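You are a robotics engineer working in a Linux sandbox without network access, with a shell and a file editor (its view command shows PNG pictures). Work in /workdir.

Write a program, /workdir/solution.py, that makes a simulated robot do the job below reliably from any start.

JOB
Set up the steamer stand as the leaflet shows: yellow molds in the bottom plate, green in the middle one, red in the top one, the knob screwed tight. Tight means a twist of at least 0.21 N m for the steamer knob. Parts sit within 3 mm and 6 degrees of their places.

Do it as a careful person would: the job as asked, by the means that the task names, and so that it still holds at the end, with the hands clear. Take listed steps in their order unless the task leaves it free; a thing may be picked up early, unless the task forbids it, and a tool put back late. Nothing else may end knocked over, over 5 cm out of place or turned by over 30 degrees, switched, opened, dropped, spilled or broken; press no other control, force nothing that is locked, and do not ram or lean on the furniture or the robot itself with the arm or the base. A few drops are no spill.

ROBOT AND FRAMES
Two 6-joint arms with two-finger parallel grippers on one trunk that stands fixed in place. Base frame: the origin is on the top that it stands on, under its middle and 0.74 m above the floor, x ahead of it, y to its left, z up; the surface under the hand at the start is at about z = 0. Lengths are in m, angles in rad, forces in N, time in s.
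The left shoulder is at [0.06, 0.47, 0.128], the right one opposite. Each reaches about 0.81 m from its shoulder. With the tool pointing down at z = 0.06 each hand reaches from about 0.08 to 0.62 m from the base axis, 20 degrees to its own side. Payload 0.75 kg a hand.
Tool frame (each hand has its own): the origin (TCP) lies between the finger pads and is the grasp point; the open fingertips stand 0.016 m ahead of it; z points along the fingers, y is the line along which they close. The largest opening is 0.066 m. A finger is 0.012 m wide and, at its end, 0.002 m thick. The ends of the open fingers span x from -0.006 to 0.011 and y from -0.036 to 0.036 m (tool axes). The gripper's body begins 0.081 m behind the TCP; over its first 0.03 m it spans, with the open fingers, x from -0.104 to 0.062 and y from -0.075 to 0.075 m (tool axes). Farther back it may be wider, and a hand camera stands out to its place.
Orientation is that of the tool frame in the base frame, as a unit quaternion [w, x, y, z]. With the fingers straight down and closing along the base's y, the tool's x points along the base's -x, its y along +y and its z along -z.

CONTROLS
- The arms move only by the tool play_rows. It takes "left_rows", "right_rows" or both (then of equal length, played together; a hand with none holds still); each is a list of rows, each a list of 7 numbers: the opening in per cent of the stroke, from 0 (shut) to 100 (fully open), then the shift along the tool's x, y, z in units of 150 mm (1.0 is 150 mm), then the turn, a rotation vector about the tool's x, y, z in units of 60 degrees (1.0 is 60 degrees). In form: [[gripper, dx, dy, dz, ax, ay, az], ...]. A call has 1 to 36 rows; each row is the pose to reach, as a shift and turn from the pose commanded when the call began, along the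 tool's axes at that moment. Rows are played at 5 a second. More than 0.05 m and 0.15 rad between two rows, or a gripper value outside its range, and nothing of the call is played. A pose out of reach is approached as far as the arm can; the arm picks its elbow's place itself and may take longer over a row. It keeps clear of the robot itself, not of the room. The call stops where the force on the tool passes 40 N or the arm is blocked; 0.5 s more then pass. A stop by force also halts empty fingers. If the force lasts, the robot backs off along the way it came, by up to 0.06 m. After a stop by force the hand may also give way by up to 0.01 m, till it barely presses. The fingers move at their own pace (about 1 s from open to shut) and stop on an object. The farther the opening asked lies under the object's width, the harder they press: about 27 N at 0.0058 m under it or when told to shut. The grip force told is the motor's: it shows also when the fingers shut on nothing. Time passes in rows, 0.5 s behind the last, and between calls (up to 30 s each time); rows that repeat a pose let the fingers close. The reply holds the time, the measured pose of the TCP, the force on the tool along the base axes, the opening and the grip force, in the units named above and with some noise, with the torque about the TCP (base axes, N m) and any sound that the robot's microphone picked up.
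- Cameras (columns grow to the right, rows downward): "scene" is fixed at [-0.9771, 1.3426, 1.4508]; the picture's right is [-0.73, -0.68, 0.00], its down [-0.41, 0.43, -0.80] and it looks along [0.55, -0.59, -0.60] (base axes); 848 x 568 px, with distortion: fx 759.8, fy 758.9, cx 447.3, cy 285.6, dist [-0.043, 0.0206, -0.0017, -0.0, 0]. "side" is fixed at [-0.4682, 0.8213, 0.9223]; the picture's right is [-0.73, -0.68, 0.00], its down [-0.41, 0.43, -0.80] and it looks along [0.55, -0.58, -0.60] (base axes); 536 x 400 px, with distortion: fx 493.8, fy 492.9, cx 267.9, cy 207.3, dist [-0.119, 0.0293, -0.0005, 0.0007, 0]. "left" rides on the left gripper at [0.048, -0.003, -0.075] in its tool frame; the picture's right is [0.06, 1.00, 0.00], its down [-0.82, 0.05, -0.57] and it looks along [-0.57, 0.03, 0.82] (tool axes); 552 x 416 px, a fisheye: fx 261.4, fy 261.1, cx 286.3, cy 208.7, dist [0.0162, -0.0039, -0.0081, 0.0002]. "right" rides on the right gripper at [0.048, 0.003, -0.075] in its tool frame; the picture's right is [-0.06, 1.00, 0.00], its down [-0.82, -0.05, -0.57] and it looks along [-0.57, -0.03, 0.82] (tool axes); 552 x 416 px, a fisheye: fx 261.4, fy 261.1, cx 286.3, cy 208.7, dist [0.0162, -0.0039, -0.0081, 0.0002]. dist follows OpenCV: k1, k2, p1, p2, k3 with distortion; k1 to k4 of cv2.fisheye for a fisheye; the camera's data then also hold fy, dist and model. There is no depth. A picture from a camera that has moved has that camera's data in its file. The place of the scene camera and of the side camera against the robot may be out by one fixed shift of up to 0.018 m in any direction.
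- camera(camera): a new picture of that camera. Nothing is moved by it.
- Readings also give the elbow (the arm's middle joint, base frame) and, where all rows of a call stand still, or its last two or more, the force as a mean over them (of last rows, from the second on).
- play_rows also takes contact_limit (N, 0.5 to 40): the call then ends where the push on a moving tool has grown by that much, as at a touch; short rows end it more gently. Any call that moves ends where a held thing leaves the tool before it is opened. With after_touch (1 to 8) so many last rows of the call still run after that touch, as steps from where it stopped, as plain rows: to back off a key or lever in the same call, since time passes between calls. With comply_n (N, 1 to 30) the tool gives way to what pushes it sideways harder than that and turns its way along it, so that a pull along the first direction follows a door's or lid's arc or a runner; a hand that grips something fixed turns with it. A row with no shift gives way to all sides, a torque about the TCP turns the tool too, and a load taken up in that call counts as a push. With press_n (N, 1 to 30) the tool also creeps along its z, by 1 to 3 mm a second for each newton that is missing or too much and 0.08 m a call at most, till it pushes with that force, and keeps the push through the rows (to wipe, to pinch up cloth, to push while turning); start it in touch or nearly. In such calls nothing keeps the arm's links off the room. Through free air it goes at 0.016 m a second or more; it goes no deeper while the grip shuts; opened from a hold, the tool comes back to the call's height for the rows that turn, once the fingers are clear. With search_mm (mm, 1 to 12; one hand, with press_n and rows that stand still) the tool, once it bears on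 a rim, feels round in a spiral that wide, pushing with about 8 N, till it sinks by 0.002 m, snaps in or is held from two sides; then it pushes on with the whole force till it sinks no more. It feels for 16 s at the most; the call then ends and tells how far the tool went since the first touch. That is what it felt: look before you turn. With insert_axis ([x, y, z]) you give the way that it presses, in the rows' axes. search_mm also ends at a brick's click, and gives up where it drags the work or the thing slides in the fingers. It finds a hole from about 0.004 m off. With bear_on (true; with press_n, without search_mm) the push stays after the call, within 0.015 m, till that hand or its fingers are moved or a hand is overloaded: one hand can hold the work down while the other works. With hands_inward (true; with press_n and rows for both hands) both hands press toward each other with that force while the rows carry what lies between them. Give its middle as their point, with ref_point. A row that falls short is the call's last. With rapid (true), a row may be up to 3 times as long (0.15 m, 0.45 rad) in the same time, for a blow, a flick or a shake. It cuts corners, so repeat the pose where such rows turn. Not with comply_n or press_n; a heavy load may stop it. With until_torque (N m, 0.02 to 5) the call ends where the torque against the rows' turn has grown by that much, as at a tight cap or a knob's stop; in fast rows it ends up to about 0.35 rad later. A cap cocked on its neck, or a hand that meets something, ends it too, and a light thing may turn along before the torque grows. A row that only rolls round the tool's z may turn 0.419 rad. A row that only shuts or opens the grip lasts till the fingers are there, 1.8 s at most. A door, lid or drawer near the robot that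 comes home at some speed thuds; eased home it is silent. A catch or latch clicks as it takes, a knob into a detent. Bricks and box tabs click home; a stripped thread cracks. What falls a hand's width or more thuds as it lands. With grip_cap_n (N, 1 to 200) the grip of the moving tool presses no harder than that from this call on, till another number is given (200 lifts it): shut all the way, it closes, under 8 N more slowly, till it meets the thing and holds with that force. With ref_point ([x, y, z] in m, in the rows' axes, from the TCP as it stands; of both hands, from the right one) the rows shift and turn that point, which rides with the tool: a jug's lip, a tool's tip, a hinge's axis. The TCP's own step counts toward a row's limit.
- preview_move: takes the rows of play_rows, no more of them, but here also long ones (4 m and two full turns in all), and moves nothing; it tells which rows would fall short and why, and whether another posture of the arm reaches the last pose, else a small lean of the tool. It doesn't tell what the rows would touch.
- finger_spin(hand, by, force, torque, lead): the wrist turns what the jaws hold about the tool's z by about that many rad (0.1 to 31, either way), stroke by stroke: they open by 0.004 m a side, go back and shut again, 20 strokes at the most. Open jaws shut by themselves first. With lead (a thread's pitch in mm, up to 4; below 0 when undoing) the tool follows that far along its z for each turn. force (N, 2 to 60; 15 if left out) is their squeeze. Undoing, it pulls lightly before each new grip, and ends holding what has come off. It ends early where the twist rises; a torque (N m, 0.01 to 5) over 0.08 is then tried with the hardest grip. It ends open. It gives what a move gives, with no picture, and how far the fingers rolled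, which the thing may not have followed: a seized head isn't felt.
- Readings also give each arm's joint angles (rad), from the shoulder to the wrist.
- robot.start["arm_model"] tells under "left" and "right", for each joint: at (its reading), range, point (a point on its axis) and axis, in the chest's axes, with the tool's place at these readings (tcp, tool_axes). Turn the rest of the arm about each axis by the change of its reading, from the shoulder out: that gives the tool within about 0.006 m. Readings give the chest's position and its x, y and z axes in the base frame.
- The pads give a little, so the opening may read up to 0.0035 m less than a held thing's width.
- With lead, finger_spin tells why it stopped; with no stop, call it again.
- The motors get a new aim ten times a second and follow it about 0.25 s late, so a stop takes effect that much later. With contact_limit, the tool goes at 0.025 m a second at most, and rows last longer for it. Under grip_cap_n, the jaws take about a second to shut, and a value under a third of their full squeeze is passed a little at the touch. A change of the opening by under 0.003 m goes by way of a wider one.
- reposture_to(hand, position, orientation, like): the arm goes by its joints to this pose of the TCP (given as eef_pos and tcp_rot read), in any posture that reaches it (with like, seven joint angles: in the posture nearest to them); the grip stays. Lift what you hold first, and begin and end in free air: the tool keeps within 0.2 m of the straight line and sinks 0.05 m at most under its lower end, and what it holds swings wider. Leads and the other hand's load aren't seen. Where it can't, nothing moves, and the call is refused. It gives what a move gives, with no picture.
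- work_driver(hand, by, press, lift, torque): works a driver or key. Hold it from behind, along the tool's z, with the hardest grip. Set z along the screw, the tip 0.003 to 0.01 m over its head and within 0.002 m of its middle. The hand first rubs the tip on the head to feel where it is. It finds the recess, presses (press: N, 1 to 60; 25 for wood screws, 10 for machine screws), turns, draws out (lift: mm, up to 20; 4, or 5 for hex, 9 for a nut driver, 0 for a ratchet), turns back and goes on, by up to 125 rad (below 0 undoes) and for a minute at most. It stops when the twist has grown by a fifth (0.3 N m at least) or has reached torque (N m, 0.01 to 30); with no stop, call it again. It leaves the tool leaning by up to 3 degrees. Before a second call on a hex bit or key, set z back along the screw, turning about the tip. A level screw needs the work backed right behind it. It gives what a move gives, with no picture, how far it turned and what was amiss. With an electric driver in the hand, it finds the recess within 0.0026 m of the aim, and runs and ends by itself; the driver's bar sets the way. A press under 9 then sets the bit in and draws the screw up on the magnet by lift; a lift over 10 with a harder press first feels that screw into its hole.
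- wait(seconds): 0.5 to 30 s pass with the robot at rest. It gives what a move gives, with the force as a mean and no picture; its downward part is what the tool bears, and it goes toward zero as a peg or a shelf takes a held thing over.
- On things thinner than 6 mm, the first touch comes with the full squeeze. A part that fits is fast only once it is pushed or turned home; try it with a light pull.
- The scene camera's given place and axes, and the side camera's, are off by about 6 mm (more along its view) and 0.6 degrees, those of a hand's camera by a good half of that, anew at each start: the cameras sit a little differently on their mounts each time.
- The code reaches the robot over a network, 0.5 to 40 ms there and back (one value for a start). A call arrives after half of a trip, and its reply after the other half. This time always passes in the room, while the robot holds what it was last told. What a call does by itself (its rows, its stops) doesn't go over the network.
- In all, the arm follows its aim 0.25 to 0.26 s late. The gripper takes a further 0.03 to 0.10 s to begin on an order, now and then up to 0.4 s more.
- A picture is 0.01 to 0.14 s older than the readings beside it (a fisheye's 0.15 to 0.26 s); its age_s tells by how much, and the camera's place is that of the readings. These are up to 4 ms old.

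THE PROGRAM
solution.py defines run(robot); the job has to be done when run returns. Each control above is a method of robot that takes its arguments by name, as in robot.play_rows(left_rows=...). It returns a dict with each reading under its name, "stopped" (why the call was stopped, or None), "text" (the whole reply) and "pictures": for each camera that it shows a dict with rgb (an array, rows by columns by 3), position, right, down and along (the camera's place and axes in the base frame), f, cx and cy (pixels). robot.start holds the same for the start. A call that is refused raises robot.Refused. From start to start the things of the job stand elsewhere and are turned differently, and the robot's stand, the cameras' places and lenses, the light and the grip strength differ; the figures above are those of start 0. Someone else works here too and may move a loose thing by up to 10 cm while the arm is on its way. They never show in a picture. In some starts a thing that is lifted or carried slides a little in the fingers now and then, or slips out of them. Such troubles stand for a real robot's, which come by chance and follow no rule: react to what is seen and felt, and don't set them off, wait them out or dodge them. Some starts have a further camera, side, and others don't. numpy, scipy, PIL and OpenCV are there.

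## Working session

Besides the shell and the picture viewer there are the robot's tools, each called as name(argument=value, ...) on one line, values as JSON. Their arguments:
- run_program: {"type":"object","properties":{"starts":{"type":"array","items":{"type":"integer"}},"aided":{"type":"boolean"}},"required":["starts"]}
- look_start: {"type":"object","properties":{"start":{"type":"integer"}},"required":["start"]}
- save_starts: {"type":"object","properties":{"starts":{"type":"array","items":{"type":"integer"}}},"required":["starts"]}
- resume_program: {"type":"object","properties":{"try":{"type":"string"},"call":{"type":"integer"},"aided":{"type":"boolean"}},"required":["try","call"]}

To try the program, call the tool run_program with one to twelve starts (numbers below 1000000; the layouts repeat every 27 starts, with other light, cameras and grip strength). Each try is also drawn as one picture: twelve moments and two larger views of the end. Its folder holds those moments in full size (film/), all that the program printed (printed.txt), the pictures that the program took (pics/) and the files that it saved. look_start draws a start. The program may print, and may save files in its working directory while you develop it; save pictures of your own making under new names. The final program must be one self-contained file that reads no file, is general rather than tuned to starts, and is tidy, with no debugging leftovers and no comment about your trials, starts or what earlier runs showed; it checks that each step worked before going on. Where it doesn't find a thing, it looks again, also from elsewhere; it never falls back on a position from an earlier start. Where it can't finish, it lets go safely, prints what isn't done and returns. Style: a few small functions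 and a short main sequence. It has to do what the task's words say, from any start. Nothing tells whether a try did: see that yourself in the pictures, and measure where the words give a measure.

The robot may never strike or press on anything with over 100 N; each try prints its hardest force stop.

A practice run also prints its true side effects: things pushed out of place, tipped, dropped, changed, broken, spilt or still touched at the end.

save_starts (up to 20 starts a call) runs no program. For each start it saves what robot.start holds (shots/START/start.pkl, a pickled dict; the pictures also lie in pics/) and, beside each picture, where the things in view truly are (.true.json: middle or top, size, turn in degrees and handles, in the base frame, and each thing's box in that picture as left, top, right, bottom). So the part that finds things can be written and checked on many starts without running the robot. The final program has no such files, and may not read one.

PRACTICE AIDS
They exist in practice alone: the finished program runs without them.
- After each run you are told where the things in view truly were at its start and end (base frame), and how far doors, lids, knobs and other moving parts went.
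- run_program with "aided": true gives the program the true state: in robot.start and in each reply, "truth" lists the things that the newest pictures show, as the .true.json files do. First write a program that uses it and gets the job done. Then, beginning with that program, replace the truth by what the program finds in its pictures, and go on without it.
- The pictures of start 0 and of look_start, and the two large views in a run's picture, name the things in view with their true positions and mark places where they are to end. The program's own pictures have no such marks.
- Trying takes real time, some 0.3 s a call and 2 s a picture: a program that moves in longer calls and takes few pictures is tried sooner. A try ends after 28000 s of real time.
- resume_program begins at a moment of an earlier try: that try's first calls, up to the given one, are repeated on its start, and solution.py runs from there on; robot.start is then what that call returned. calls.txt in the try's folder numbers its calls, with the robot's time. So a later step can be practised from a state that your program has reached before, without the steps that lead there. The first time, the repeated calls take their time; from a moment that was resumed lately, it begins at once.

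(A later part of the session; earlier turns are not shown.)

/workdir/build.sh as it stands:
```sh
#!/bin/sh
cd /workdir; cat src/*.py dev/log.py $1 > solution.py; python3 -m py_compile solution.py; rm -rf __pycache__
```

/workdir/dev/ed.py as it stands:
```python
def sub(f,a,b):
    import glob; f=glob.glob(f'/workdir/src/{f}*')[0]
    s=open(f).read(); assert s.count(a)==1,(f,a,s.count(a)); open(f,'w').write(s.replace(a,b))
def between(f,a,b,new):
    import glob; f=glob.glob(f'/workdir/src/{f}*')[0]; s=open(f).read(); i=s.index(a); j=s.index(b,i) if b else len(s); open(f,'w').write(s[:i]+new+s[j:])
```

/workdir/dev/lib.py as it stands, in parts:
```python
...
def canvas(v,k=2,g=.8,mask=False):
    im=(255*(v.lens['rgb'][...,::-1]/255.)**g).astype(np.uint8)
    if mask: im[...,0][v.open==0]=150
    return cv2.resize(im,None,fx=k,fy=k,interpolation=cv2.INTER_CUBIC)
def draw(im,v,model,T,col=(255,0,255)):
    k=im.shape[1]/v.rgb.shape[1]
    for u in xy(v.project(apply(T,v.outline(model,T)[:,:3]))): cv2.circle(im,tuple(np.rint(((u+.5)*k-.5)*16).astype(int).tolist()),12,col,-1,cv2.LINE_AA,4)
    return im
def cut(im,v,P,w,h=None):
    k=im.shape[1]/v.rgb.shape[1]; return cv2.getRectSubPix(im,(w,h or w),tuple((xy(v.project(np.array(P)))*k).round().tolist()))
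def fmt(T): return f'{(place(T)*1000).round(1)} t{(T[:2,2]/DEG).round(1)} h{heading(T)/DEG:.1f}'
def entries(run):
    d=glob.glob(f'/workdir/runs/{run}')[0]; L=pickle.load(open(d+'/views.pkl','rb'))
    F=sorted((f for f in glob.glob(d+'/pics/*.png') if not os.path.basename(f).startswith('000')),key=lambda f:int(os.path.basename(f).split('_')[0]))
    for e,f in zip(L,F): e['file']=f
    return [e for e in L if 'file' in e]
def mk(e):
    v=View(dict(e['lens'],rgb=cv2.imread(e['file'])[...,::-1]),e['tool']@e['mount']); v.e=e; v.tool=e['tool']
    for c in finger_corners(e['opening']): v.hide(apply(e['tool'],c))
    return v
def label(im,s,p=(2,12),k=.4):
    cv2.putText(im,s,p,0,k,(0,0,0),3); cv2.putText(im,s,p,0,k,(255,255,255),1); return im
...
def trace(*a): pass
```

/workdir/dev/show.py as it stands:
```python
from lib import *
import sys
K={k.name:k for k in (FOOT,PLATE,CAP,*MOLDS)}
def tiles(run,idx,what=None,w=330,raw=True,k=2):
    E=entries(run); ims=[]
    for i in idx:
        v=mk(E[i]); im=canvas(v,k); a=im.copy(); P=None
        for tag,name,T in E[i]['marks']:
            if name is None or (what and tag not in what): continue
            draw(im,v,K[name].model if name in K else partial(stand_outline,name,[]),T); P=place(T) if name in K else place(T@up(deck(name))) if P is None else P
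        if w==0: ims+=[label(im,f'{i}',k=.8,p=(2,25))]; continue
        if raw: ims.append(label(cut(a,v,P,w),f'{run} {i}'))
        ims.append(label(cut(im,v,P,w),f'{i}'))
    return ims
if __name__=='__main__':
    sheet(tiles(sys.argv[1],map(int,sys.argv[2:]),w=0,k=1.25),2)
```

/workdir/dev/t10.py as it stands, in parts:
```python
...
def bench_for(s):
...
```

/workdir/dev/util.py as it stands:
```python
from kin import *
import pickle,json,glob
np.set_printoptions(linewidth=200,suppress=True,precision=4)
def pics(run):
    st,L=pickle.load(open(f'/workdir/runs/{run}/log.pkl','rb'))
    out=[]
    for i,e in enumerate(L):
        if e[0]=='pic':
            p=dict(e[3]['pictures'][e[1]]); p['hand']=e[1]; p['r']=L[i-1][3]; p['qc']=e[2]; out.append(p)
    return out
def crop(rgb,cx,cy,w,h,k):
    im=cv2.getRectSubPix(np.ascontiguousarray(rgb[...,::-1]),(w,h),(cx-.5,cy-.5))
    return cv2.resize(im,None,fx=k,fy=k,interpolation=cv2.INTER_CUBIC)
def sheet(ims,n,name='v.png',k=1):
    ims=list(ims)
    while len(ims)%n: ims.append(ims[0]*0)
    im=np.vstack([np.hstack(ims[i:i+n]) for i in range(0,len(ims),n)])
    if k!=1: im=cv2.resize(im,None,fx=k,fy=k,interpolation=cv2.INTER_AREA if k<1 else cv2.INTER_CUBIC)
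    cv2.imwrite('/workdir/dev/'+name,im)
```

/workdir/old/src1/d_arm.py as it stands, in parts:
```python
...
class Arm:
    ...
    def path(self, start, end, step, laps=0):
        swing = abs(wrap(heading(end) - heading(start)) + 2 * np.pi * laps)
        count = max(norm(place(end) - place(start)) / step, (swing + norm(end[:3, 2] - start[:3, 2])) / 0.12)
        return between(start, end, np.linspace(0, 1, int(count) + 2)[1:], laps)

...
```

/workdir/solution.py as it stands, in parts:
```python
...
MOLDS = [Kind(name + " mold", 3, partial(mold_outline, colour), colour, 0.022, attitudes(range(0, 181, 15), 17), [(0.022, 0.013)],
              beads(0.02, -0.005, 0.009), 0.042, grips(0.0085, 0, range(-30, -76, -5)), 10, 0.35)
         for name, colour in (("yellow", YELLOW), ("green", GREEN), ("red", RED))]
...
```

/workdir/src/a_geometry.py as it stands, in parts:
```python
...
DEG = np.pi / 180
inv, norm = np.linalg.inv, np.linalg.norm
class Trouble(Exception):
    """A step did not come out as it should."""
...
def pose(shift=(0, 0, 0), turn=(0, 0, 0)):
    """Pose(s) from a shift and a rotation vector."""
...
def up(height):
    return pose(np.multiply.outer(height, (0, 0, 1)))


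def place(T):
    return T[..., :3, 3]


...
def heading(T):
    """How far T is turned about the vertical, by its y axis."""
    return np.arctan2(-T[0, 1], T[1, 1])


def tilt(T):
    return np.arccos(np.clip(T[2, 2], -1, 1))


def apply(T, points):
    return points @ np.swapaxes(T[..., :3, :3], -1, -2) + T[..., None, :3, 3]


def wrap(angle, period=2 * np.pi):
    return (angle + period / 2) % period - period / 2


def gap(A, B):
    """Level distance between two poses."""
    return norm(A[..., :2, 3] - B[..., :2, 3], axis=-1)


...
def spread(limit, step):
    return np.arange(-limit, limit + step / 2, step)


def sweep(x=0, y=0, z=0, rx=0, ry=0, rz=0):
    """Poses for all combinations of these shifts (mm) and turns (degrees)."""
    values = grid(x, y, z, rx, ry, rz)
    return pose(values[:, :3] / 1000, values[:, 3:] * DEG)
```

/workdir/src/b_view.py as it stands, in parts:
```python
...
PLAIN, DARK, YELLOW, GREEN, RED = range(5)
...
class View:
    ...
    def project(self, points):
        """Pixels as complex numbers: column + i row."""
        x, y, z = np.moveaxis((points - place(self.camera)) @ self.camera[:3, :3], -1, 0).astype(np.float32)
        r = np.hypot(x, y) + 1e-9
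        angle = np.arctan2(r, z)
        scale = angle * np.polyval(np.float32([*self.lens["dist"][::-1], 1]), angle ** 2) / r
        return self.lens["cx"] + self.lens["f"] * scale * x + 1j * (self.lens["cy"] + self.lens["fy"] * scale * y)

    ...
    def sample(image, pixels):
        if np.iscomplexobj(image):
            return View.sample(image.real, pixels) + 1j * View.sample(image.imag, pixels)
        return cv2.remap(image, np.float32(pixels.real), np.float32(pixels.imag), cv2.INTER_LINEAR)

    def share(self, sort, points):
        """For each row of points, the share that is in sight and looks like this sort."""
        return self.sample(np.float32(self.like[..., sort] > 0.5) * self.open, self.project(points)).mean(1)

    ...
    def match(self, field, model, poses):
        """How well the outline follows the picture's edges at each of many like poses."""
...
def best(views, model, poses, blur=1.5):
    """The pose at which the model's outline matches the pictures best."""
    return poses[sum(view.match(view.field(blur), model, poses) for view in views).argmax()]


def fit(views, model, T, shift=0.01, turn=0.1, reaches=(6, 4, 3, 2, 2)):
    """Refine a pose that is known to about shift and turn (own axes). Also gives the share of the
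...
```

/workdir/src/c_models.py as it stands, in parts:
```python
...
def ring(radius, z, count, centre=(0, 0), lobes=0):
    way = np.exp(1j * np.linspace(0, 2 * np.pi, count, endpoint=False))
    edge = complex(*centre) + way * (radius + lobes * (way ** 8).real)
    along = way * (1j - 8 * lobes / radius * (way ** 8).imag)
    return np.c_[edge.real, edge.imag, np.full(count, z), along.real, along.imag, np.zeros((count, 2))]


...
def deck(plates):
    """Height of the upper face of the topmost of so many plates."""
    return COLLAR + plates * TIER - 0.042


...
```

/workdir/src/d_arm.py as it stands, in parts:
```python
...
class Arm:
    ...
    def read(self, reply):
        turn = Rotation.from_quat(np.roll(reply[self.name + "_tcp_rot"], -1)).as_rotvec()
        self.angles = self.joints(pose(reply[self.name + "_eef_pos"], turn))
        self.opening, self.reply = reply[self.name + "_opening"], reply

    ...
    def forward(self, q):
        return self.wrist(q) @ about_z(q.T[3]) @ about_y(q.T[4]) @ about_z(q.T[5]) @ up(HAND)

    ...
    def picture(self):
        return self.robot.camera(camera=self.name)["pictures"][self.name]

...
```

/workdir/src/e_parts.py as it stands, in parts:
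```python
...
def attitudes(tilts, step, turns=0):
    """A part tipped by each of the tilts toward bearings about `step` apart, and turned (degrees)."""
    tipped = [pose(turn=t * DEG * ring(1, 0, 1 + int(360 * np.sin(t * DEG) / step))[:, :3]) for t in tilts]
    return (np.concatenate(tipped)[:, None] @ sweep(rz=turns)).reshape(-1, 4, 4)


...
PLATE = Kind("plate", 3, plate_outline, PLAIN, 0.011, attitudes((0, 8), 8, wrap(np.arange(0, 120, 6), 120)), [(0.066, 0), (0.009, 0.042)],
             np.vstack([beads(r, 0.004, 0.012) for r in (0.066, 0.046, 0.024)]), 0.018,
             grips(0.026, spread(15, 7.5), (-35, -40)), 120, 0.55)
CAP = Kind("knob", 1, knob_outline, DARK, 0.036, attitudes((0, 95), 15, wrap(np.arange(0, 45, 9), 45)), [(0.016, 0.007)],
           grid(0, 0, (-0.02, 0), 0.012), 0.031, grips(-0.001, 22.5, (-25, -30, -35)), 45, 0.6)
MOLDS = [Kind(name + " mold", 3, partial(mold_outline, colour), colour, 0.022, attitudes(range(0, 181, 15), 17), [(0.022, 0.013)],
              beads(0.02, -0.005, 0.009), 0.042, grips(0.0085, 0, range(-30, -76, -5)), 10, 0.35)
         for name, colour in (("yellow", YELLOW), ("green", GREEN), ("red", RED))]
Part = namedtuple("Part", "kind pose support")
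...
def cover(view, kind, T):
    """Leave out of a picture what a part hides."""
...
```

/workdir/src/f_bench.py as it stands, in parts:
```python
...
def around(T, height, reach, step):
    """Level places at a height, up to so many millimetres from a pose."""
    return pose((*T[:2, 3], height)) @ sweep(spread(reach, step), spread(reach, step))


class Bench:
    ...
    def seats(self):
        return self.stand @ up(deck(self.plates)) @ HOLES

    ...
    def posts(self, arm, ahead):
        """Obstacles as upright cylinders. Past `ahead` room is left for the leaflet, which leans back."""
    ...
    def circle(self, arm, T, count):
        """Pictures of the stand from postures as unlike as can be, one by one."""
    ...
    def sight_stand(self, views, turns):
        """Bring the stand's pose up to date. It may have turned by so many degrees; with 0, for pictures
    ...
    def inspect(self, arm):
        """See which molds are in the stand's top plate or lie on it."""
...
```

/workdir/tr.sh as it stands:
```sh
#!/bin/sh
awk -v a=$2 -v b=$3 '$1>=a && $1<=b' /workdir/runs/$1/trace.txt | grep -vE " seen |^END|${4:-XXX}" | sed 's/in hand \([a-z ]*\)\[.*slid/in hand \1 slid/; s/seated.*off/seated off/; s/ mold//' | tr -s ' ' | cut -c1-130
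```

View /workdir/dev/v.png

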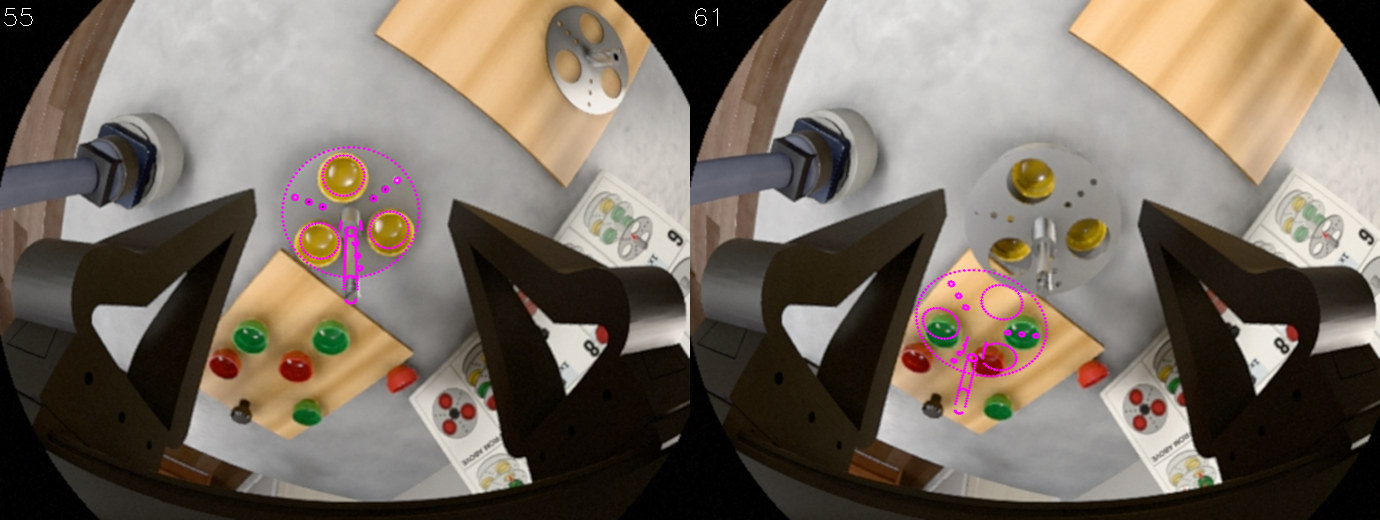

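```bash
cd /workdir/dev; python3 - <<'E'
from ed import *
between('f_',"    def sight_stand(","    def inspect(",'''    def sight_stand(self, views, turns, *elsewhere):
        """Bring the stand's pose up to date. It may have turned by so many degrees; with 0, for pictures
        that show little of it, its height is kept too."""
        model, loose = partial(stand_outline, self.plates, self.filled), turns > 0
        turns *= self.plates > 0
        trials = sweep(spread(12, 1), spread(12, 1), spread(2 * loose, 2), rz=heading(self.stand) / DEG + spread(turns, 3))
        doubt = (0.003, 0.003, 0.002 if loose else 1e-5), (0.003, 0.003, 0.05 if turns else 1e-5)
        fits = [fit(views, model, best(views, model, pose(place(T)) @ trials, 2.5), *doubt) for T in (self.stand, *elsewhere)]
        T, support = max(fits, key=lambda result: result[1])
        trace('stand', self.plates, T, self.filled, round(support, 2))
        if support < 0.22:
            raise Trouble("the stand is not where it was")
        self.stand = T

    def find_stand(self, arm):
        """Find the stand again, even if it was moved. Gives the picture."""
        rim = ring(0.066, deck(self.plates), 48) if self.plates else ring(0.058, 0.004, 48)
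        for view in self.circle(arm, self.stand, 4):
            with suppress(Trouble):
                self.sight_stand([view], 45, best([view], lambda eye: rim, around(self.stand, 0, 120, 3), 2))
                return view
        raise Trouble("the stand is not to be seen")

''')
between('e_',"def locate(","def cover(",'''def disc(radius):
    return np.vstack([ring(k * radius, 0, 12)[:, :3] for k in (0.5, 0.75, 0.95)])


def locate(views, kind, guess):
    """The part that lies within a few millimetres of a place: upright, unless it clearly looks tipped.
    It has no support where the colour is wrong."""
    scale = max(1, 0.25 / norm(place(guess) - place(views[-1].camera)))
    trials = pose(place(guess)) @ sweep(spread(8, 2), spread(8, 2), spread(6, 6 / len(views))) @ kind.attitudes[:, None]
    scores = 0.05 * kind.attitudes[:, 2:3, 2]
    for view in views:
        field = view.field(1.5 * scale)
        scores = scores + np.array([view.match(field, kind.model, poses) for poses in trials]) / len(views)
    reaches = np.rint([4 * scale, 3 * scale, 2 * scale, 3, 2, 2])
    poses = [fit(views, kind.model, trials[i, scores[i].argmax()], 0.005, turn, reaches)[0]
             for i, turn in [(0, 0.005), *product(np.argsort(-scores.max(1))[:8], [0.2])]]
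    supports = np.array([[fit([view], kind.model, T, 0.0003, 1e-4, (3, 2))[1] for T in poses] for view in views]).mean(0)
    choice = np.argmax(supports - 0.15 * np.sqrt([tilt(T) for T in poses]))
    shares = [view.share(kind.colour, apply(poses[choice], disc(kind.posts[0][0]))[None]) for view in views]
    SH.append((np.max(shares), supports[choice], poses[choice]))
    return Part(kind, poses[choice], supports[choice] * (not kind.colour or np.max(shares) > 0.3))


def spot(views, kind, places):
    """The parts of one kind that the pictures show at any of these places."""
    view, radius = views[0], kind.posts[0][0]
    scores = view.match(view.field(2), lambda eye: ring(radius, 0.002, 48), places) - 0.3
    if kind.colour:
        inner, outer = [view.share(kind.colour, apply(places, points)) for points in (disc(radius), ring(1.5 * radius, 0, 12)[:, :3])]
        scores = (scores + inner - outer / 2 - 0.4) * (inner > 0.3)
    parts = []
    for _ in range(kind.count + 3):
        if scores.max() > 0:
            guess = places[scores.argmax()]
            parts.append(locate(views, kind, guess))
            scores[gap(places, guess) < min(1.5 * radius, 0.04)] = 0
    return sorted((part for part in parts if part.support > kind.enough), key=lambda part: part.support)


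''')
E
cat > t24.py <<'E'
# regression of spot over logged lookout views
from lib import *
import lib,sys,colorsys
from multiprocessing import Pool
lib.SH=[]
def hue(v,c):
    p=v.sample(v.rgb,v.project(c+ring(.015,0.003,16)[:,:3])[None])[0]; r,g,b=np.median(p,0)
    return GREEN if g>r*1.15 else RED if r>g*1.75 else YELLOW
def job(d):
    n=os.path.basename(d); E=entries(n); out=[]; stats=[]; seen=set()
    for i,e in enumerate(E):
        if not(e['truth'] and abs(e['tool'][1,3])>.25 and e['tool'][2,3]>.22 and e['offsets'].any() and not e['load']): continue
        key=tuple(np.round(place(e['tool'])[:2]/.1))
        if key in seen: continue
        seen.add(key); v=mk(e)
        for k in ([PLATE] if e['hand']=='left' else [CAP,*MOLDS]):
            T=[t for t in e['truth'] if k.name.split()[-1]==t['name'].split()[-1] and t['centre'][2]<.04]
            C=[np.array(t['centre']) for t in T if k not in MOLDS or hue(v,np.array(t['centre']))==k.colour]
            vis=[v.sample(v.open,v.project(c+ring(k.posts[0][0]+.003,0,16)[:,:3]-(0,0,.02*(k is PLATE)))[None]).mean() for c in C]
            lib.SH.clear()
            P=spot([v],k,up(k.rest)@sweep(range(0,560,4),spread(320,4)+1000*v.camera[1,3]))
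            for sh,su,T in lib.SH: stats.append((k.name,any(norm(place(T)[:2]-c[:2])<.016 for c in C),sh,su))
            for c,w in zip(C,vis):
                if w>.9 and not any(norm(place(p.pose)[:2]-c[:2])<.016 for p in P): out.append(f'{n} {i} MISS {k.name} {c}')
            for p in P:
                if not any(norm(place(p.pose)[:2]-c[:2])<.016 for c in C): out.append(f'{n} {i} FALSE {k.name} {fmt(p.pose)} {p.support:.2f}')
    return out,stats
if __name__=='__main__':
    S=[]
    for o,s in Pool(2).imap(job,sorted(sum([glob.glob('../runs/'+g+'*') for g in sys.argv[1:]],[]))):
        for l in o: print(l)
        S+=s
    for k in (PLATE,CAP,*MOLDS):
        for t in (True,False):
            A=np.array([s[2:] for s in S if s[0]==k.name and s[1]==t])
            if len(A): print(k.name,t,len(A),'share',np.percentile(A[:,0],(0,5,50,95,100)).round(2),'support',np.percentile(A[:,1],(0,5,50,95,100)).round(2))
E
sed -i 's/if k not in MOLDS or/if "mold" not in k.name or/' t24.py; time OMP_NUM_THREADS=1 python3 t24.py 018 021 2>&1 | tail -70
```

```text
018_start0 20 FALSE red mold [ 549.2 -197.    28.9] t[  4.9 -38.5] h-8.7 0.39
018_start14 19 FALSE knob [ 340.9 -269.7   43.7] t[5.7 2.7] h-16.8 0.66
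018_start5 20 FALSE green mold [320.3 -88.   13.4] t[-0.2  1.2] h-0.3 0.65
021_start0 20 FALSE red mold [ 553.7 -200.4   25.2] t[  3.6 -33.7] h-1.0 0.39
021_start12 24 FALSE green mold [ 261.5 -295.5   16.2] t[-1.9  8.7] h-0.2 0.74
021_start12 25 MISS yellow mold [ 0.33  -0.289  0.024]
021_start12 25 FALSE red mold [ 331.9 -285.7   19.2] t[5.6 3.4] h-0.7 0.68
021_start15 20 MISS yellow mold [ 0.468 -0.207  0.018]
021_start37 18 MISS plate [0.475 0.396 0.033]
021_start8 20 FALSE green mold [ 262.7 -265.1   15. ] t[-2.7  1.7] h-0.4 0.84
plate True 82 share [0.36 0.48 0.82 0.97 1.  ] support [0.6  0.81 0.94 0.99 1.  ]
plate False 18 share [0.44 0.52 1.   1.   1.  ] support [0.13 0.13 0.22 0.28 0.29]
knob True 30 share [0.56 0.64 0.74 0.82 0.87] support [0.83 0.86 0.96 1.   1.  ]
knob False 105 share [0.22 0.3  0.93 1.   1.  ] support [0.05 0.08 0.22 0.49 0.71]
yellow mold True 76 share [0.43 0.51 0.76 0.94 0.97] support [0.49 0.56 0.7  0.83 0.89]
green mold True 74 share [0.34 0.53 0.79 0.97 1.  ] support [0.42 0.47 0.62 0.74 0.81]
green mold False 3 share [0.35 0.37 0.5  0.55 0.56] support [0.65 0.66 0.74 0.83 0.84]
red mold True 70 share [0.38 0.45 0.78 0.95 0.98] support [0.44 0.52 0.68 0.79 0.84]
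red mold False 8 share [0.18 0.2  0.24 0.48 0.57] support [0.28 0.28 0.36 0.58 0.68]
real	3m5.095s
user	5m49.661s
sys	0m7.846s
```

```bash
cd /workdir/dev; python3 - <<'E'
from show import *
ims=[]
for r,i,c in [('018_start0',20,(549,-197,29)),('018_start14',19,(341,-270,44)),('018_start5',20,(320,-88,13)),('021_start12',24,(261,-295,16)),('021_start12',25,(330,-289,24)),('021_start15',20,(468,-207,18)),('021_start37',18,(475,396,13)),('021_start8',20,(262,-265,15))]:
    v=mk(entries(r)[i]); c=np.array(c)/1000
    im=canvas(v,2.5); m=(v.like[...,2:]>.5).astype(np.uint8)*255; m=cv2.resize(m,None,fx=2.5,fy=2.5,interpolation=0)
    ims+=[label(cut(im,v,c,220),r),cut(m,v,c,220)]
    print(r,[v.share(k,c+disc(.022)[None]).round(2) for k in range(1,5)],[t['centre'] for t in v.e['truth'] if norm(np.array(t['centre'])[:2]-c[:2])<.03])
sheet(ims,6)
E
```

```text
018_start0 [array([0.08], dtype=float32), array([0.], dtype=float32), array([0.], dtype=float32), array([0.3], dtype=float32)] []
018_start14 [array([0.18], dtype=float32), array([0.03], dtype=float32), array([0.78], dtype=float32), array([0.], dtype=float32)] [[0.343, -0.269, 0.024]]
018_start5 [array([0.05], dtype=float32), array([0.01], dtype=float32), array([0.53], dtype=float32), array([0.], dtype=float32)] [[0.318, -0.098, 0.024]]
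021_start12 [array([0.12], dtype=float32), array([0.], dtype=float32), array([0.38], dtype=float32), array([0.], dtype=float32)] [[0.26, -0.296, 0.024]]
021_start12 [array([0.], dtype=float32), array([0.], dtype=float32), array([0.], dtype=float32), array([0.6], dtype=float32)] [[0.33, -0.289, 0.024]]
021_start15 [array([0.], dtype=float32), array([0.21], dtype=float32), array([0.], dtype=float32), array([0.], dtype=float32)] [[0.468, -0.207, 0.018]]
021_start37 [array([0.], dtype=float32), array([0.], dtype=float32), array([0.], dtype=float32), array([0.], dtype=float32)] [[0.475, 0.396, 0.033]]
021_start8 [array([0.18], dtype=float32), array([0.], dtype=float32), array([0.5], dtype=float32), array([0.], dtype=float32)] [[0.259, -0.266, 0.024]]
```

View /workdir/dev/v.png

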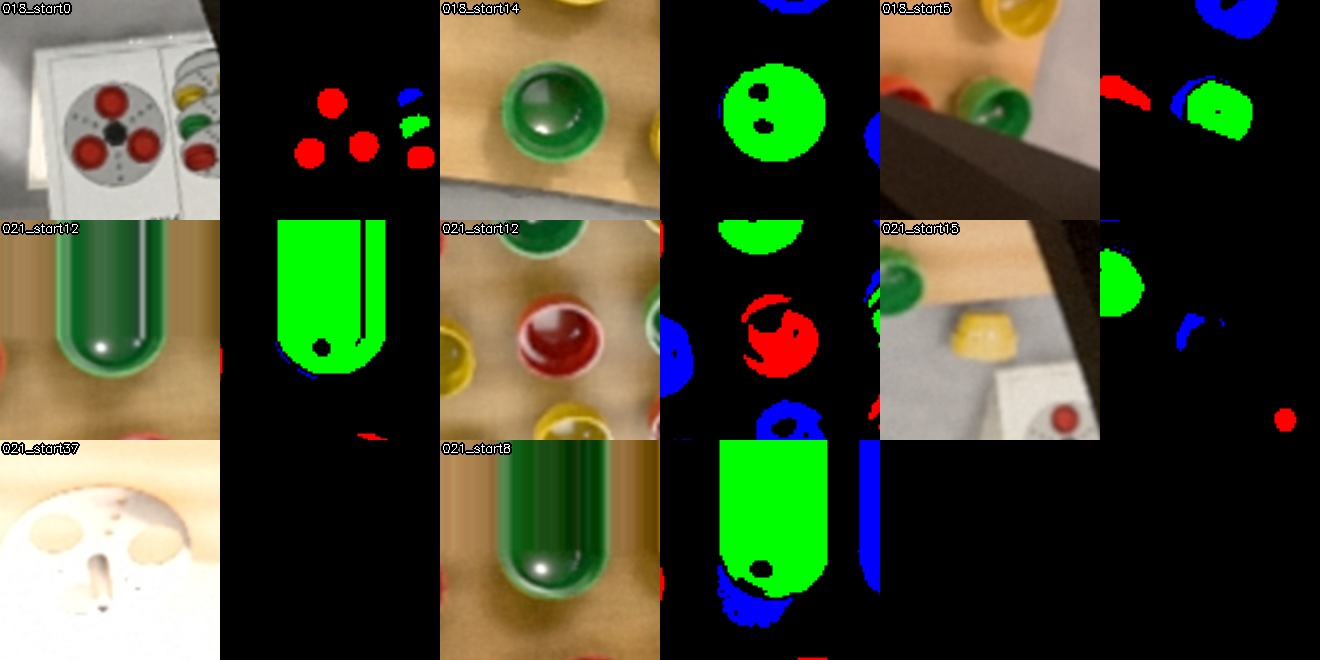

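```bash
cd /workdir/dev; python3 - <<'E'
from ed import *
sub('b_',"np.float32(self.like[..., sort] > 0.5) * self.open","(5 * self.like[..., sort] - 1.75).clip(0, 1) * self.open")
sub('e_',"supports[choice] * (not kind.colour or np.max(shares) > 0.3))","supports[choice] * (min(1, np.max(shares) / 0.55) if kind.colour else 1))")
sub('e_',"It has no support where the colour is wrong.","A wrong colour counts against its support.")
E
python3 - <<'E'
s=open('/workdir/dev/t24.py').read()
i=s.index('def hue'); j=s.index('def job')
s=s[:i]+'''def hue(v,c):
    return 2+np.argmax([v.share(k,c+disc(.02)[None])[0] for k in (2,3,4)]+np.array([.01,0,0]))
'''+s[j:]
open('/workdir/dev/t24.py','w').write(s)
E
time OMP_NUM_THREADS=1 python3 t24.py 014 015 018 020 021 2>&1 | tail -70
cat > t25.py <<'E'
# regression of find_stand and shares
from t10 import *
import re,sys
from multiprocessing import Pool
def job(d):
    n=os.path.basename(d); E=entries(n); out=[]; b=bench_for(0); prev=None; S=[]
    for l in open(d+'/trace.txt'):
        m=re.match(r'(\d+) stand (\d) .* (\[[\d, ]*\]) ([\d.]+)',l)
        if not m: continue
        i=int(m[1]); e=E[i]; T=[x[2] for x in e['marks'] if x[0]=='stand'][0]
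        if e['tag']=='circle' and prev is not None and e['truth']:
            b.stand,b.plates,b.filled=prev,int(m[2]),eval(m[3]); v=mk(e); b.circle=lambda *a:[v]
            lib.trace=lambda *a:S.append(a[-1])
            F=[t for t in e['truth'] if t['name']=='steamer foot'][0]['centre']
            try: b.find_stand(b.left)
            except Trouble: out.append(f'{n} {i} FAIL {S[-1]}'); continue
            P=[t for t in e['truth'] if t['name']=='steamer plate' and abs(t['centre'][2]-deck(b.plates)-.02)<.004 and b.plates]
            dy=wrap(heading(b.stand)/DEG-P[0]['yaw']-30,120) if P else 0
            if norm(place(b.stand)[:2]-F[:2])>.008 or abs(dy)>2.5 or S[-1]<.35: out.append(f'{n} {i} {b.plates} {fmt(b.stand)} {F} {dy:.1f} {S[-1]}')
            if b.plates:
                sh=v.share(MOLDS[b.plates-1].colour,apply(b.seats(),ring(.015,.006,24)[:,:3]))
                if ((sh>.15)&(sh<.55)).any(): out.append(f'{n} {i} shares {sh} {b.filled}')
        if float(m[4])>.22: prev=T
    return out,S
if __name__=='__main__':
    A=[]
    for o,s in Pool(2).imap(job,sorted(sum([glob.glob('../runs/'+g+'*') for g in sys.argv[1:]],[]))):
        for l in o: print(l)
        A+=s
    print(len(A),np.percentile(A,(0,5,50,95)))
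E
time OMP_NUM_THREADS=1 python3 t25.py 018 021 2>&1 | tail -40
```

```text
014_start37 19 MISS plate [0.475 0.396 0.033]
018_start3 21 FALSE yellow mold [ 228.5 -185.9   17.2] t[ 37.3 -43.4] h-48.4 0.36
020_start15 20 MISS yellow mold [ 0.468 -0.207  0.018]
021_start15 20 MISS yellow mold [ 0.468 -0.207  0.018]
021_start37 18 MISS plate [0.475 0.396 0.033]
plate True 180 share [0.26 0.46 0.83 0.98 1.  ] support [0.58 0.8  0.94 0.99 1.  ]
plate False 43 share [0.33 0.57 1.   1.   1.  ] support [0.12 0.13 0.25 0.34 0.42]
knob True 64 share [0.59 0.67 0.79 0.87 0.9 ] support [0.83 0.86 0.96 1.   1.  ]
knob False 223 share [0.22 0.3  0.79 1.   1.  ] support [0.05 0.12 0.33 0.6  0.72]
yellow mold True 168 share [0.35 0.56 0.85 0.97 0.98] support [0.23 0.55 0.71 0.84 0.89]
yellow mold False 11 share [0.19 0.21 0.42 0.5  0.57] support [0.22 0.25 0.32 0.42 0.48]
green mold True 167 share [0.36 0.53 0.84 0.97 1.  ] support [0.41 0.48 0.62 0.75 0.84]
red mold True 146 share [0.35 0.49 0.84 0.97 0.99] support [0.44 0.52 0.68 0.8  0.85]
red mold False 18 share [0.17 0.18 0.24 0.32 0.35] support [0.28 0.28 0.37 0.42 0.44]
Still running in the background as job /tmp/bash_jobs.1000/7760f4e780f1 (pid 6143).
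real	7m58.368s
user	15m1.552s
sys	0m18.726s
```

```bash
tail -n +15 /tmp/bash_jobs.1000/7760f4e780f1/stdout | cut -c1-140 | head -24; cd /workdir/dev; python3 - <<'E'
from show import *
import lib
lib.SH=[]
ims=[]
for r,i,c in [('018_start3',21,(228,-186,17)),('021_start15',20,(468,-207,18)),('021_start15',21,(468,-207,18))]:
    v=mk(entries(r)[i]); c=np.array(c)/1000
    im=canvas(v,2.5); m=((5*v.like[...,2:]-1.75).clip(0,1)*255).astype(np.uint8); m=cv2.resize(m,None,fx=2.5,fy=2.5,interpolation=0)
    lib.SH.clear(); spot([v],MOLDS[0],around(pose(c),.022,40,4))
    for s in lib.SH: print(r,s[:2],fmt(s[2])); draw(im,v,MOLDS[0].model,s[2])
    ims+=[label(cut(im,v,c,220),r),cut(m,v,c,220)]
sheet(ims,6)
E
```

```text
018_start14 129 shares [0.2477 0.9492 0.9506] [2, 1, 0]
018_start31 33 1 [231.6  71.7  -2.9] t[-0.   0.1] h-105.9 [0.241, 0.067, 0.091] 2.1 0.67
018_start31 56 1 [231.8  71.1  -2.3] t[0.  0.1] h-105.8 [0.241, 0.067, 0.091] 2.2 0.6
018_start31 57 1 [231.4  69.   -1.4] t[ 0.3 -0.1] h-107.3 [0.241, 0.067, 0.091] 0.7 0.63
018_start31 64 2 [230.6  72.4  -3.4] t[0.2 0.1] h-105.6 [0.241, 0.067, 0.091] 1.4 0.56
018_start31 87 2 [231.1  71.6  -4. ] t[0.1 0.1] h-101.3 [0.241, 0.067, 0.091] 3.7 0.54
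018_start31 88 2 [231.4  68.5  -3.4] t[ 0.1 -0.1] h-104.8 [0.241, 0.067, 0.091] 0.2 0.49
018_start31 95 3 [231.2  72.1  -3. ] t[0.1 0.2] h-103.1 [0.241, 0.067, 0.091] 1.9 0.59
018_start31 104 3 [231.9  72.   -2.2] t[0.  0.2] h-103.3 [0.241, 0.067, 0.091] 1.7 0.64
018_start31 127 3 [232.1  72.1  -3.2] t[0.  0.1] h-103.1 [0.241, 0.067, 0.091] 1.9 0.47
018_start31 128 3 [231.8  72.8  -3.2] t[0.1 0.1] h-103.4 [0.241, 0.067, 0.091] 1.6 0.53
018_start31 143 3 [231.7  72.5  -3.5] t[0.1 0.1] h-102.3 [0.241, 0.067, 0.091] 2.7 0.45
018_start31 158 3 [231.9  73.5  -3.9] t[0.1 0.1] h-103.3 [0.241, 0.067, 0.091] 1.7 0.53
018_start31 173 3 [231.8  72.4  -2.6] t[0.  0.1] h-102.2 [0.241, 0.067, 0.091] 2.8 0.49
018_start31 188 3 [231.9  72.8  -3. ] t[0.1 0.1] h-102.2 [0.241, 0.067, 0.091] 2.8 0.51
018_start31 203 3 [231.6  72.8  -2.6] t[0.  0.1] h-102.9 [0.241, 0.067, 0.091] 2.1 0.51
018_start5 135 shares [0.4581 0.9583 0.9177] [2, 1, 0]
018_start5 148 3 [299.1  42.5  -2.3] t[0.1 0. ] h-142.0 [0.301, 0.041, 0.091] 0.0 0.32
018_start5 153 3 [299.3  43.3  -2.4] t[ 0.1 -0. ] h-142.1 [0.301, 0.041, 0.091] -0.1 0.31
018_start5 158 3 [300.8  43.8  -4.4] t[0.1 0. ] h-142.2 [0.301, 0.041, 0.091] -0.2 0.34
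021_start15 49 1 [234.2  46.5   0.2] t[-0.1  0. ] h-68.9 [0.229, 0.046, 0.091] 40.1 0.35
021_start15 49 shares [0.     0.     0.2023] [2, 1, 0]
021_start15 54 1 [234.1  48.5  -0.1] t[-0.2  0. ] h-112.3 [0.229, 0.046, 0.091] -3.3 0.49
021_start24 94 1 [230.7  55.6  -1.6] t[-0.  0.] h-104.5 [0.228, 0.057, 0.091] 2.5 0.51
018_start3 (np.float32(0.83009934), np.float64(0.6631578947368421)) [ 251.3 -157.    15.4] t[3.8 1.3] h-0.1
018_start3 (np.float32(0.5693815), np.float64(0.3684210526315789)) [ 228.5 -186.    17.4] t[ 37.4 -43.4] h-48.4
021_start15 (np.float32(0.35288018), np.float64(0.25)) [ 467.2 -214.8   27.3] t[-0.  0.] h-0.0
```

View /workdir/dev/v.png

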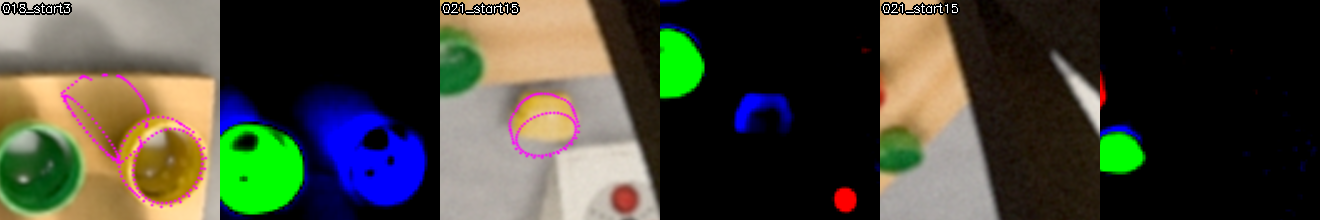

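```bash
tail -n 8 /tmp/bash_jobs.1000/7760f4e780f1/stdout | cut -c1-140; cd /workdir/dev; python3 - <<'E'
from ed import *
sub('e_',"    SH.append((np.max(shares), supports[choice], poses[choice]))\n","")
sub('e_',", 10, 0.35)",", 10, 0.4)")
E
sed -i 's/^            for sh,su,T in lib.SH.*$//' t24.py; cd ..; ./build.sh; python3 -m pyflakes solution.py 2>&1 | head; cd dev; python3 t20.py 14; OMP_NUM_THREADS=1 python3 t24.py 021_start2
```

```text
021_start15 49 shares [0.     0.     0.2023] [2, 1, 0]
021_start15 54 1 [234.1  48.5  -0.1] t[-0.2  0. ] h-112.3 [0.229, 0.046, 0.091] -3.3 0.49
021_start24 94 1 [230.7  55.6  -1.6] t[-0.  0.] h-104.5 [0.228, 0.057, 0.091] 2.5 0.51
021_start28 86 FAIL 0.17
021_start37 54 1 [274.7  53.8  -1. ] t[0.2 0. ] h-114.1 [0.268, 0.057, 0.091] -3.1 0.61
021_start37 99 1 [273.7  55.6  -1.2] t[ 0.3 -0.2] h-103.6 [0.268, 0.057, 0.091] -2.6 0.52
021_start8 55 1 [278.6  47.   -0.5] t[ 0.2 -0.1] h-106.0 [0.279, 0.046, 0.091] 3.0 0.54
163 [0.17  0.451 0.58  0.71 ]
python3.13: No module named pyflakes
52 [[ 0.9   0.    7.    0.03  0.05]
 [ 0.9   0.   11.1   0.04  0.08]
 [ 1.71  0.   23.    0.11  0.13]
 [ 5.16  0.15 37.9   0.11  0.16]
 [ 5.51  9.99 41.    0.11  0.16]]
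```

```bash
cd /workdir; ./tr.sh 021_start2 17 60 "peck" | head -30; ./tr.sh 021_start12 28 60 "peck" | head -24
```

```text
20 foot to [240.5 50.4 0. ] t[0. 0.] h-0.0
21 stand 0 [241.9 50.1 -0.8] t[0. 0.2] h-109.1 [] 0.56
21 plan plate 2 0.91 0.98
23 again plate [186.8 227. 10.4] t[-7.2 -0.9] h12.3 0.85
24 in hand plate slid [-0.9 0.7 -0.8] t[ 0.1 -0.2] h-0.2 [0.79, 0.78] 0.017
25 in hand plate slid [ 0.3 -0. 0.1] t[-0. -0.1] h0.0 [0.76, 0.76] 0.0168
26 in hand plate slid [ 0. -0. -0.1] t[-0. -0.] h-0.0 [0.78, 0.78] 0.0168
26 stand 0 [241.2 47.8 -0.8] t[0.2 0.1] h-109.1 [] 0.49
26 down True [-0.4 1.2 -0.6] [-1.3, 3.5, 2.5]
27 stand 1 [240.8 51.6 -1.2] t[ 0.1 -0. ] h-95.9 [] 0.71
27 line -13.2066
27 plan plate 4 0.87 0.87
27 TROUBLE the left hand met something
32 stand 1 [243.1 22.4 -1.8] t[0.2 0. ] h-97.2 [] 0.68
32 line -11.9509
32 plan plate 4 0.87 0.87
32 TROUBLE the left hand met something
37 stand 1 [246.3 -3.6 -1.4] t[ 0.1 -0.1] h-96.1 [] 0.73
37 line -13.0754
37 plan plate 2 0.88 0.88
38 stand 1 [245.7 -4.7 -1.5] t[0.4 0.3] h-94.2 [] 0.76
39 stand 1 [245.3 -4.6 -1.6] t[0.3 0.1] h-108.6 [] 0.64
39 line -0.5495
40 stand 1 [245.5 -5.4 0.8] t[-0.1 0.1] h-110.7 [] 0.66
40 shares [0. 0. 0.]
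40 plan yellow 1 0.89 0.9
42 again yellow [ 178. -142.8 15.5] t[ 0.1 -0.2] h-0.0 0.62
43 in hand yellow slid [ 0. 1.1 -1.4] t[ 0.1 -0.2] h-0.0 [0.59, 0.63] 0.0416
44 in hand yellow slid [ 0.2 -0.6 0.1] t[ 0. -0.] h-0.0 [0.59, 0.62] 0.0416
44 stand 1 [244.1 -6.3 -3.5] t[-0.1 -0. ] h-111.1 [] 0.62
35 foot to [273.2 51.9 0. ] t[0. 0.] h-0.0
35 plan foot 0 0.97 0.98
37 again foot [408.2 -54.1 -0.4] t[0.1 0. ] h-0.1 0.56
37 TROUBLE the left hand met something
45 foot to [273.2 50.9 0. ] t[0. 0.] h-0.0
45 plan foot 0 0.97 0.98
47 again foot [407.6 -52.7 1.4] t[0.1 0.1] h0.0 0.59
48 stand 0 [273.2 51.6 1. ] t[0.1 0. ] h-112.3 [] 0.54
48 plan plate 2 0.91 0.99
50 again plate [196.2 197.7 11.7] t[-7.9 0.1] h9.0 0.82
51 in hand plate slid [-1.9 0.7 -0.5] t[ 0.1 -0. ] h-0.2 [0.73, 0.74] 0.0161
52 in hand plate slid [ 0.1 -0. -2.5] t[ 0.2 -0. ] h0.1 [0.72, 0.72] 0.0161
53 in hand plate slid [-0. -0.1 -0. ] t[ 0.1 -0. ] h0.1 [0.8, 0.8] 0.0161
53 stand 0 [274.5 49.8 1. ] t[0. 0.1] h-112.3 [] 0.71
53 down True [-0.2 -1.3 0.6] [1.1, -1.2, 3.1]
54 stand 1 [271.5 50.6 -1.8] t[ 0.1 -0.1] h-112.7 [] 0.76
54 line 0.4065
55 stand 1 [272.7 49.4 0.6] t[ 0.2 -0. ] h-112.0 [] 0.68
55 shares [0. 0. 0.]
55 plan yellow 1 0.86 0.89
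57 again yellow [ 394.9 -208.9 25.1] t[ 1. -0.2] h0.3 0.61
57 plan yellow 1 0.89 0.89
59 again yellow [ 395.8 -210.8 24.6] t[-0. -0.] h0.0 0.59
60 in hand yellow slid [-0.5 0.5 0.3] t[ 0. -0.1] h-0.0 [0.53, 0.48] 0.0427
```

```bash
cd /workdir/dev; cat > pl.py <<'E'
from t10 import *
import sys
run,a,z=sys.argv[1],int(sys.argv[2]),int(sys.argv[3]); b=bench_for(0)
for n,p in enumerate(pickle.load(open(f'../runs/{run}/plays.pkl','rb'))):
    if a<=p['view']-1<=z:
        A=getattr(b,p['hand']); h=p['hand']
        print(n,p['view']-1,h[0],'/'.join(p['tag'][1:4]),len(p['c']),'want',(place(A.forward(p['want']))*1000).round(),'miss',(place(A.forward(p['q']+p['offsets'])-A.forward(p['want']))*1000).round(1),'q',p['q'].round(2),'F',p['reply'][h+'_force'],p['reply'][h+'_opening'],(p['reply']['stopped'] or '')[:60], 'SHORT' if 'short' in p['reply']['text'] else '')
E
python3 pl.py 021_start2 26 27 | tail -14; python3 pl.py 021_start12 36 37
```

```text
59 26 l follow/move/sink 5 want [241.  50. 122.] miss [-0.5  1.3  0.5] q [-1.24  0.05  1.99  0.29  0.49 -0.42] F [0.3, 0.9, 2.6] 0.016  
60 26 l follow/move/sink 5 want [241.  50. 114.] miss [-0.4  1.3  0.5] q [-1.24  0.07  2.    0.31  0.46 -0.43] F [-0.1, 0.2, 2.5] 0.016  
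61 26 l follow/move/sink 5 want [241.  50. 106.] miss [-0.4  1.4  0.7] q [-1.24  0.08  2.02  0.32  0.43 -0.45] F [-0.3, -0.4, 2.1] 0.016  
62 26 l follow/move/sink 5 want [241.  50.  98.] miss [-0.4  1.4  0.6] q [-1.24  0.09  2.03  0.35  0.41 -0.48] F [-0.4, 1.6, 2.7] 0.016  
63 26 l follow/move/sink 5 want [241.  50.  90.] miss [-0.5  1.4  0.5] q [-1.24  0.11  2.04  0.37  0.39 -0.5 ] F [-1.3, 0.5, 3.0] 0.016  
64 26 l follow/move/sink 5 want [241.  50.  82.] miss [-0.4  1.1  0.4] q [-1.24  0.12  2.05  0.38  0.36 -0.52] F [-1.5, 2.0, 2.2] 0.016  
65 26 l follow/move/sink 5 want [241.  50.  74.] miss [-0.5  1.2 -1. ] q [-1.24  0.14  2.06  0.4   0.33 -0.55] F [-0.7, 0.9, 2.4] 0.016  
66 26 l follow/move/sink 4 want [241.  50.  69.] miss [-0.4  1.2 -0.6] q [-1.24  0.15  2.07  0.42  0.33 -0.55] F [-1.3, 3.5, 2.5] 0.016  
67 26 l let_go/add_plate/attempt 2 want [241.  50.  69.] miss [ 0.3 -0.9  1.1] q [-1.24  0.15  2.07  0.43  0.32 -0.57] F [-0.3, 1.2, 1.5] 0.028  
68 26 l follow/move/let_go 7 want [241.  49. 105.] miss [ 0.7 -0.1  0.5] q [-1.24  0.09  2.01  0.33  0.43 -0.47] F [0.6, -0.5, -3.5] 0.028  
69 26 l follow/travel/go 12 want [212.  99. 244.] miss [-0.6  0.3  2.4] q [-1.19  0.26  1.17 -0.01  1.85 -0.1 ] F [-3.5, 6.6, -4.6] 0.066  
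70 27 l follow/travel/go 12 want [239.  53. 109.] miss [-0.3  1.3  0.6] q [-1.34  0.12  1.96  0.65  0.65 -1.11] F [1.0, 0.4, 3.2] 0.036  
71 27 l follow/move/settle 7 want [239.  53.  74.] miss [ 0.5 -3.2 11.6] q [-1.35  0.17  1.99  0.75  0.57 -1.23] F [-4.0, 6.0, 13.4] 0.0354  
72 27 l follow/travel/go 22 want [364. 300. 245.] miss [ 0.2 -0.   2.1] q [-0.52 -0.04  1.56  0.01  1.6  -0.48] F [1.0, -1.6, -2.3] 0.036  
46 36 l follow/travel/go 12 want [408. -52. 196.] miss [ -1.1  -0.6 -10.3] q [-0.98  0.67  0.78 -0.04  1.18  0.04] F [7.2, -10.4, 1.8] 0.066  
47 37 l follow/travel/go 3 want [408. -53. 185.] miss [ -0.7  -0.4 -12.1] q [-0.98  0.67  0.83 -0.05  1.14  0.04] F [8.0, -14.0, 2.0] 0.0259  
48 37 l follow/move/settle 4 want [408. -53. 160.] miss [ -1.2  -1.  -12.3] q [-0.98  0.66  0.93 -0.05  1.04  0.05] F [8.5, -11.9, 1.7] 0.0259  
49 37 l follow/travel/go 22 want [364. 300. 245.] miss [-0.4  0.3 -0. ] q [-0.52 -0.04  1.56  0.    1.62 -0.55] F [6.5, -3.4, 2.8] 0.0259  
```

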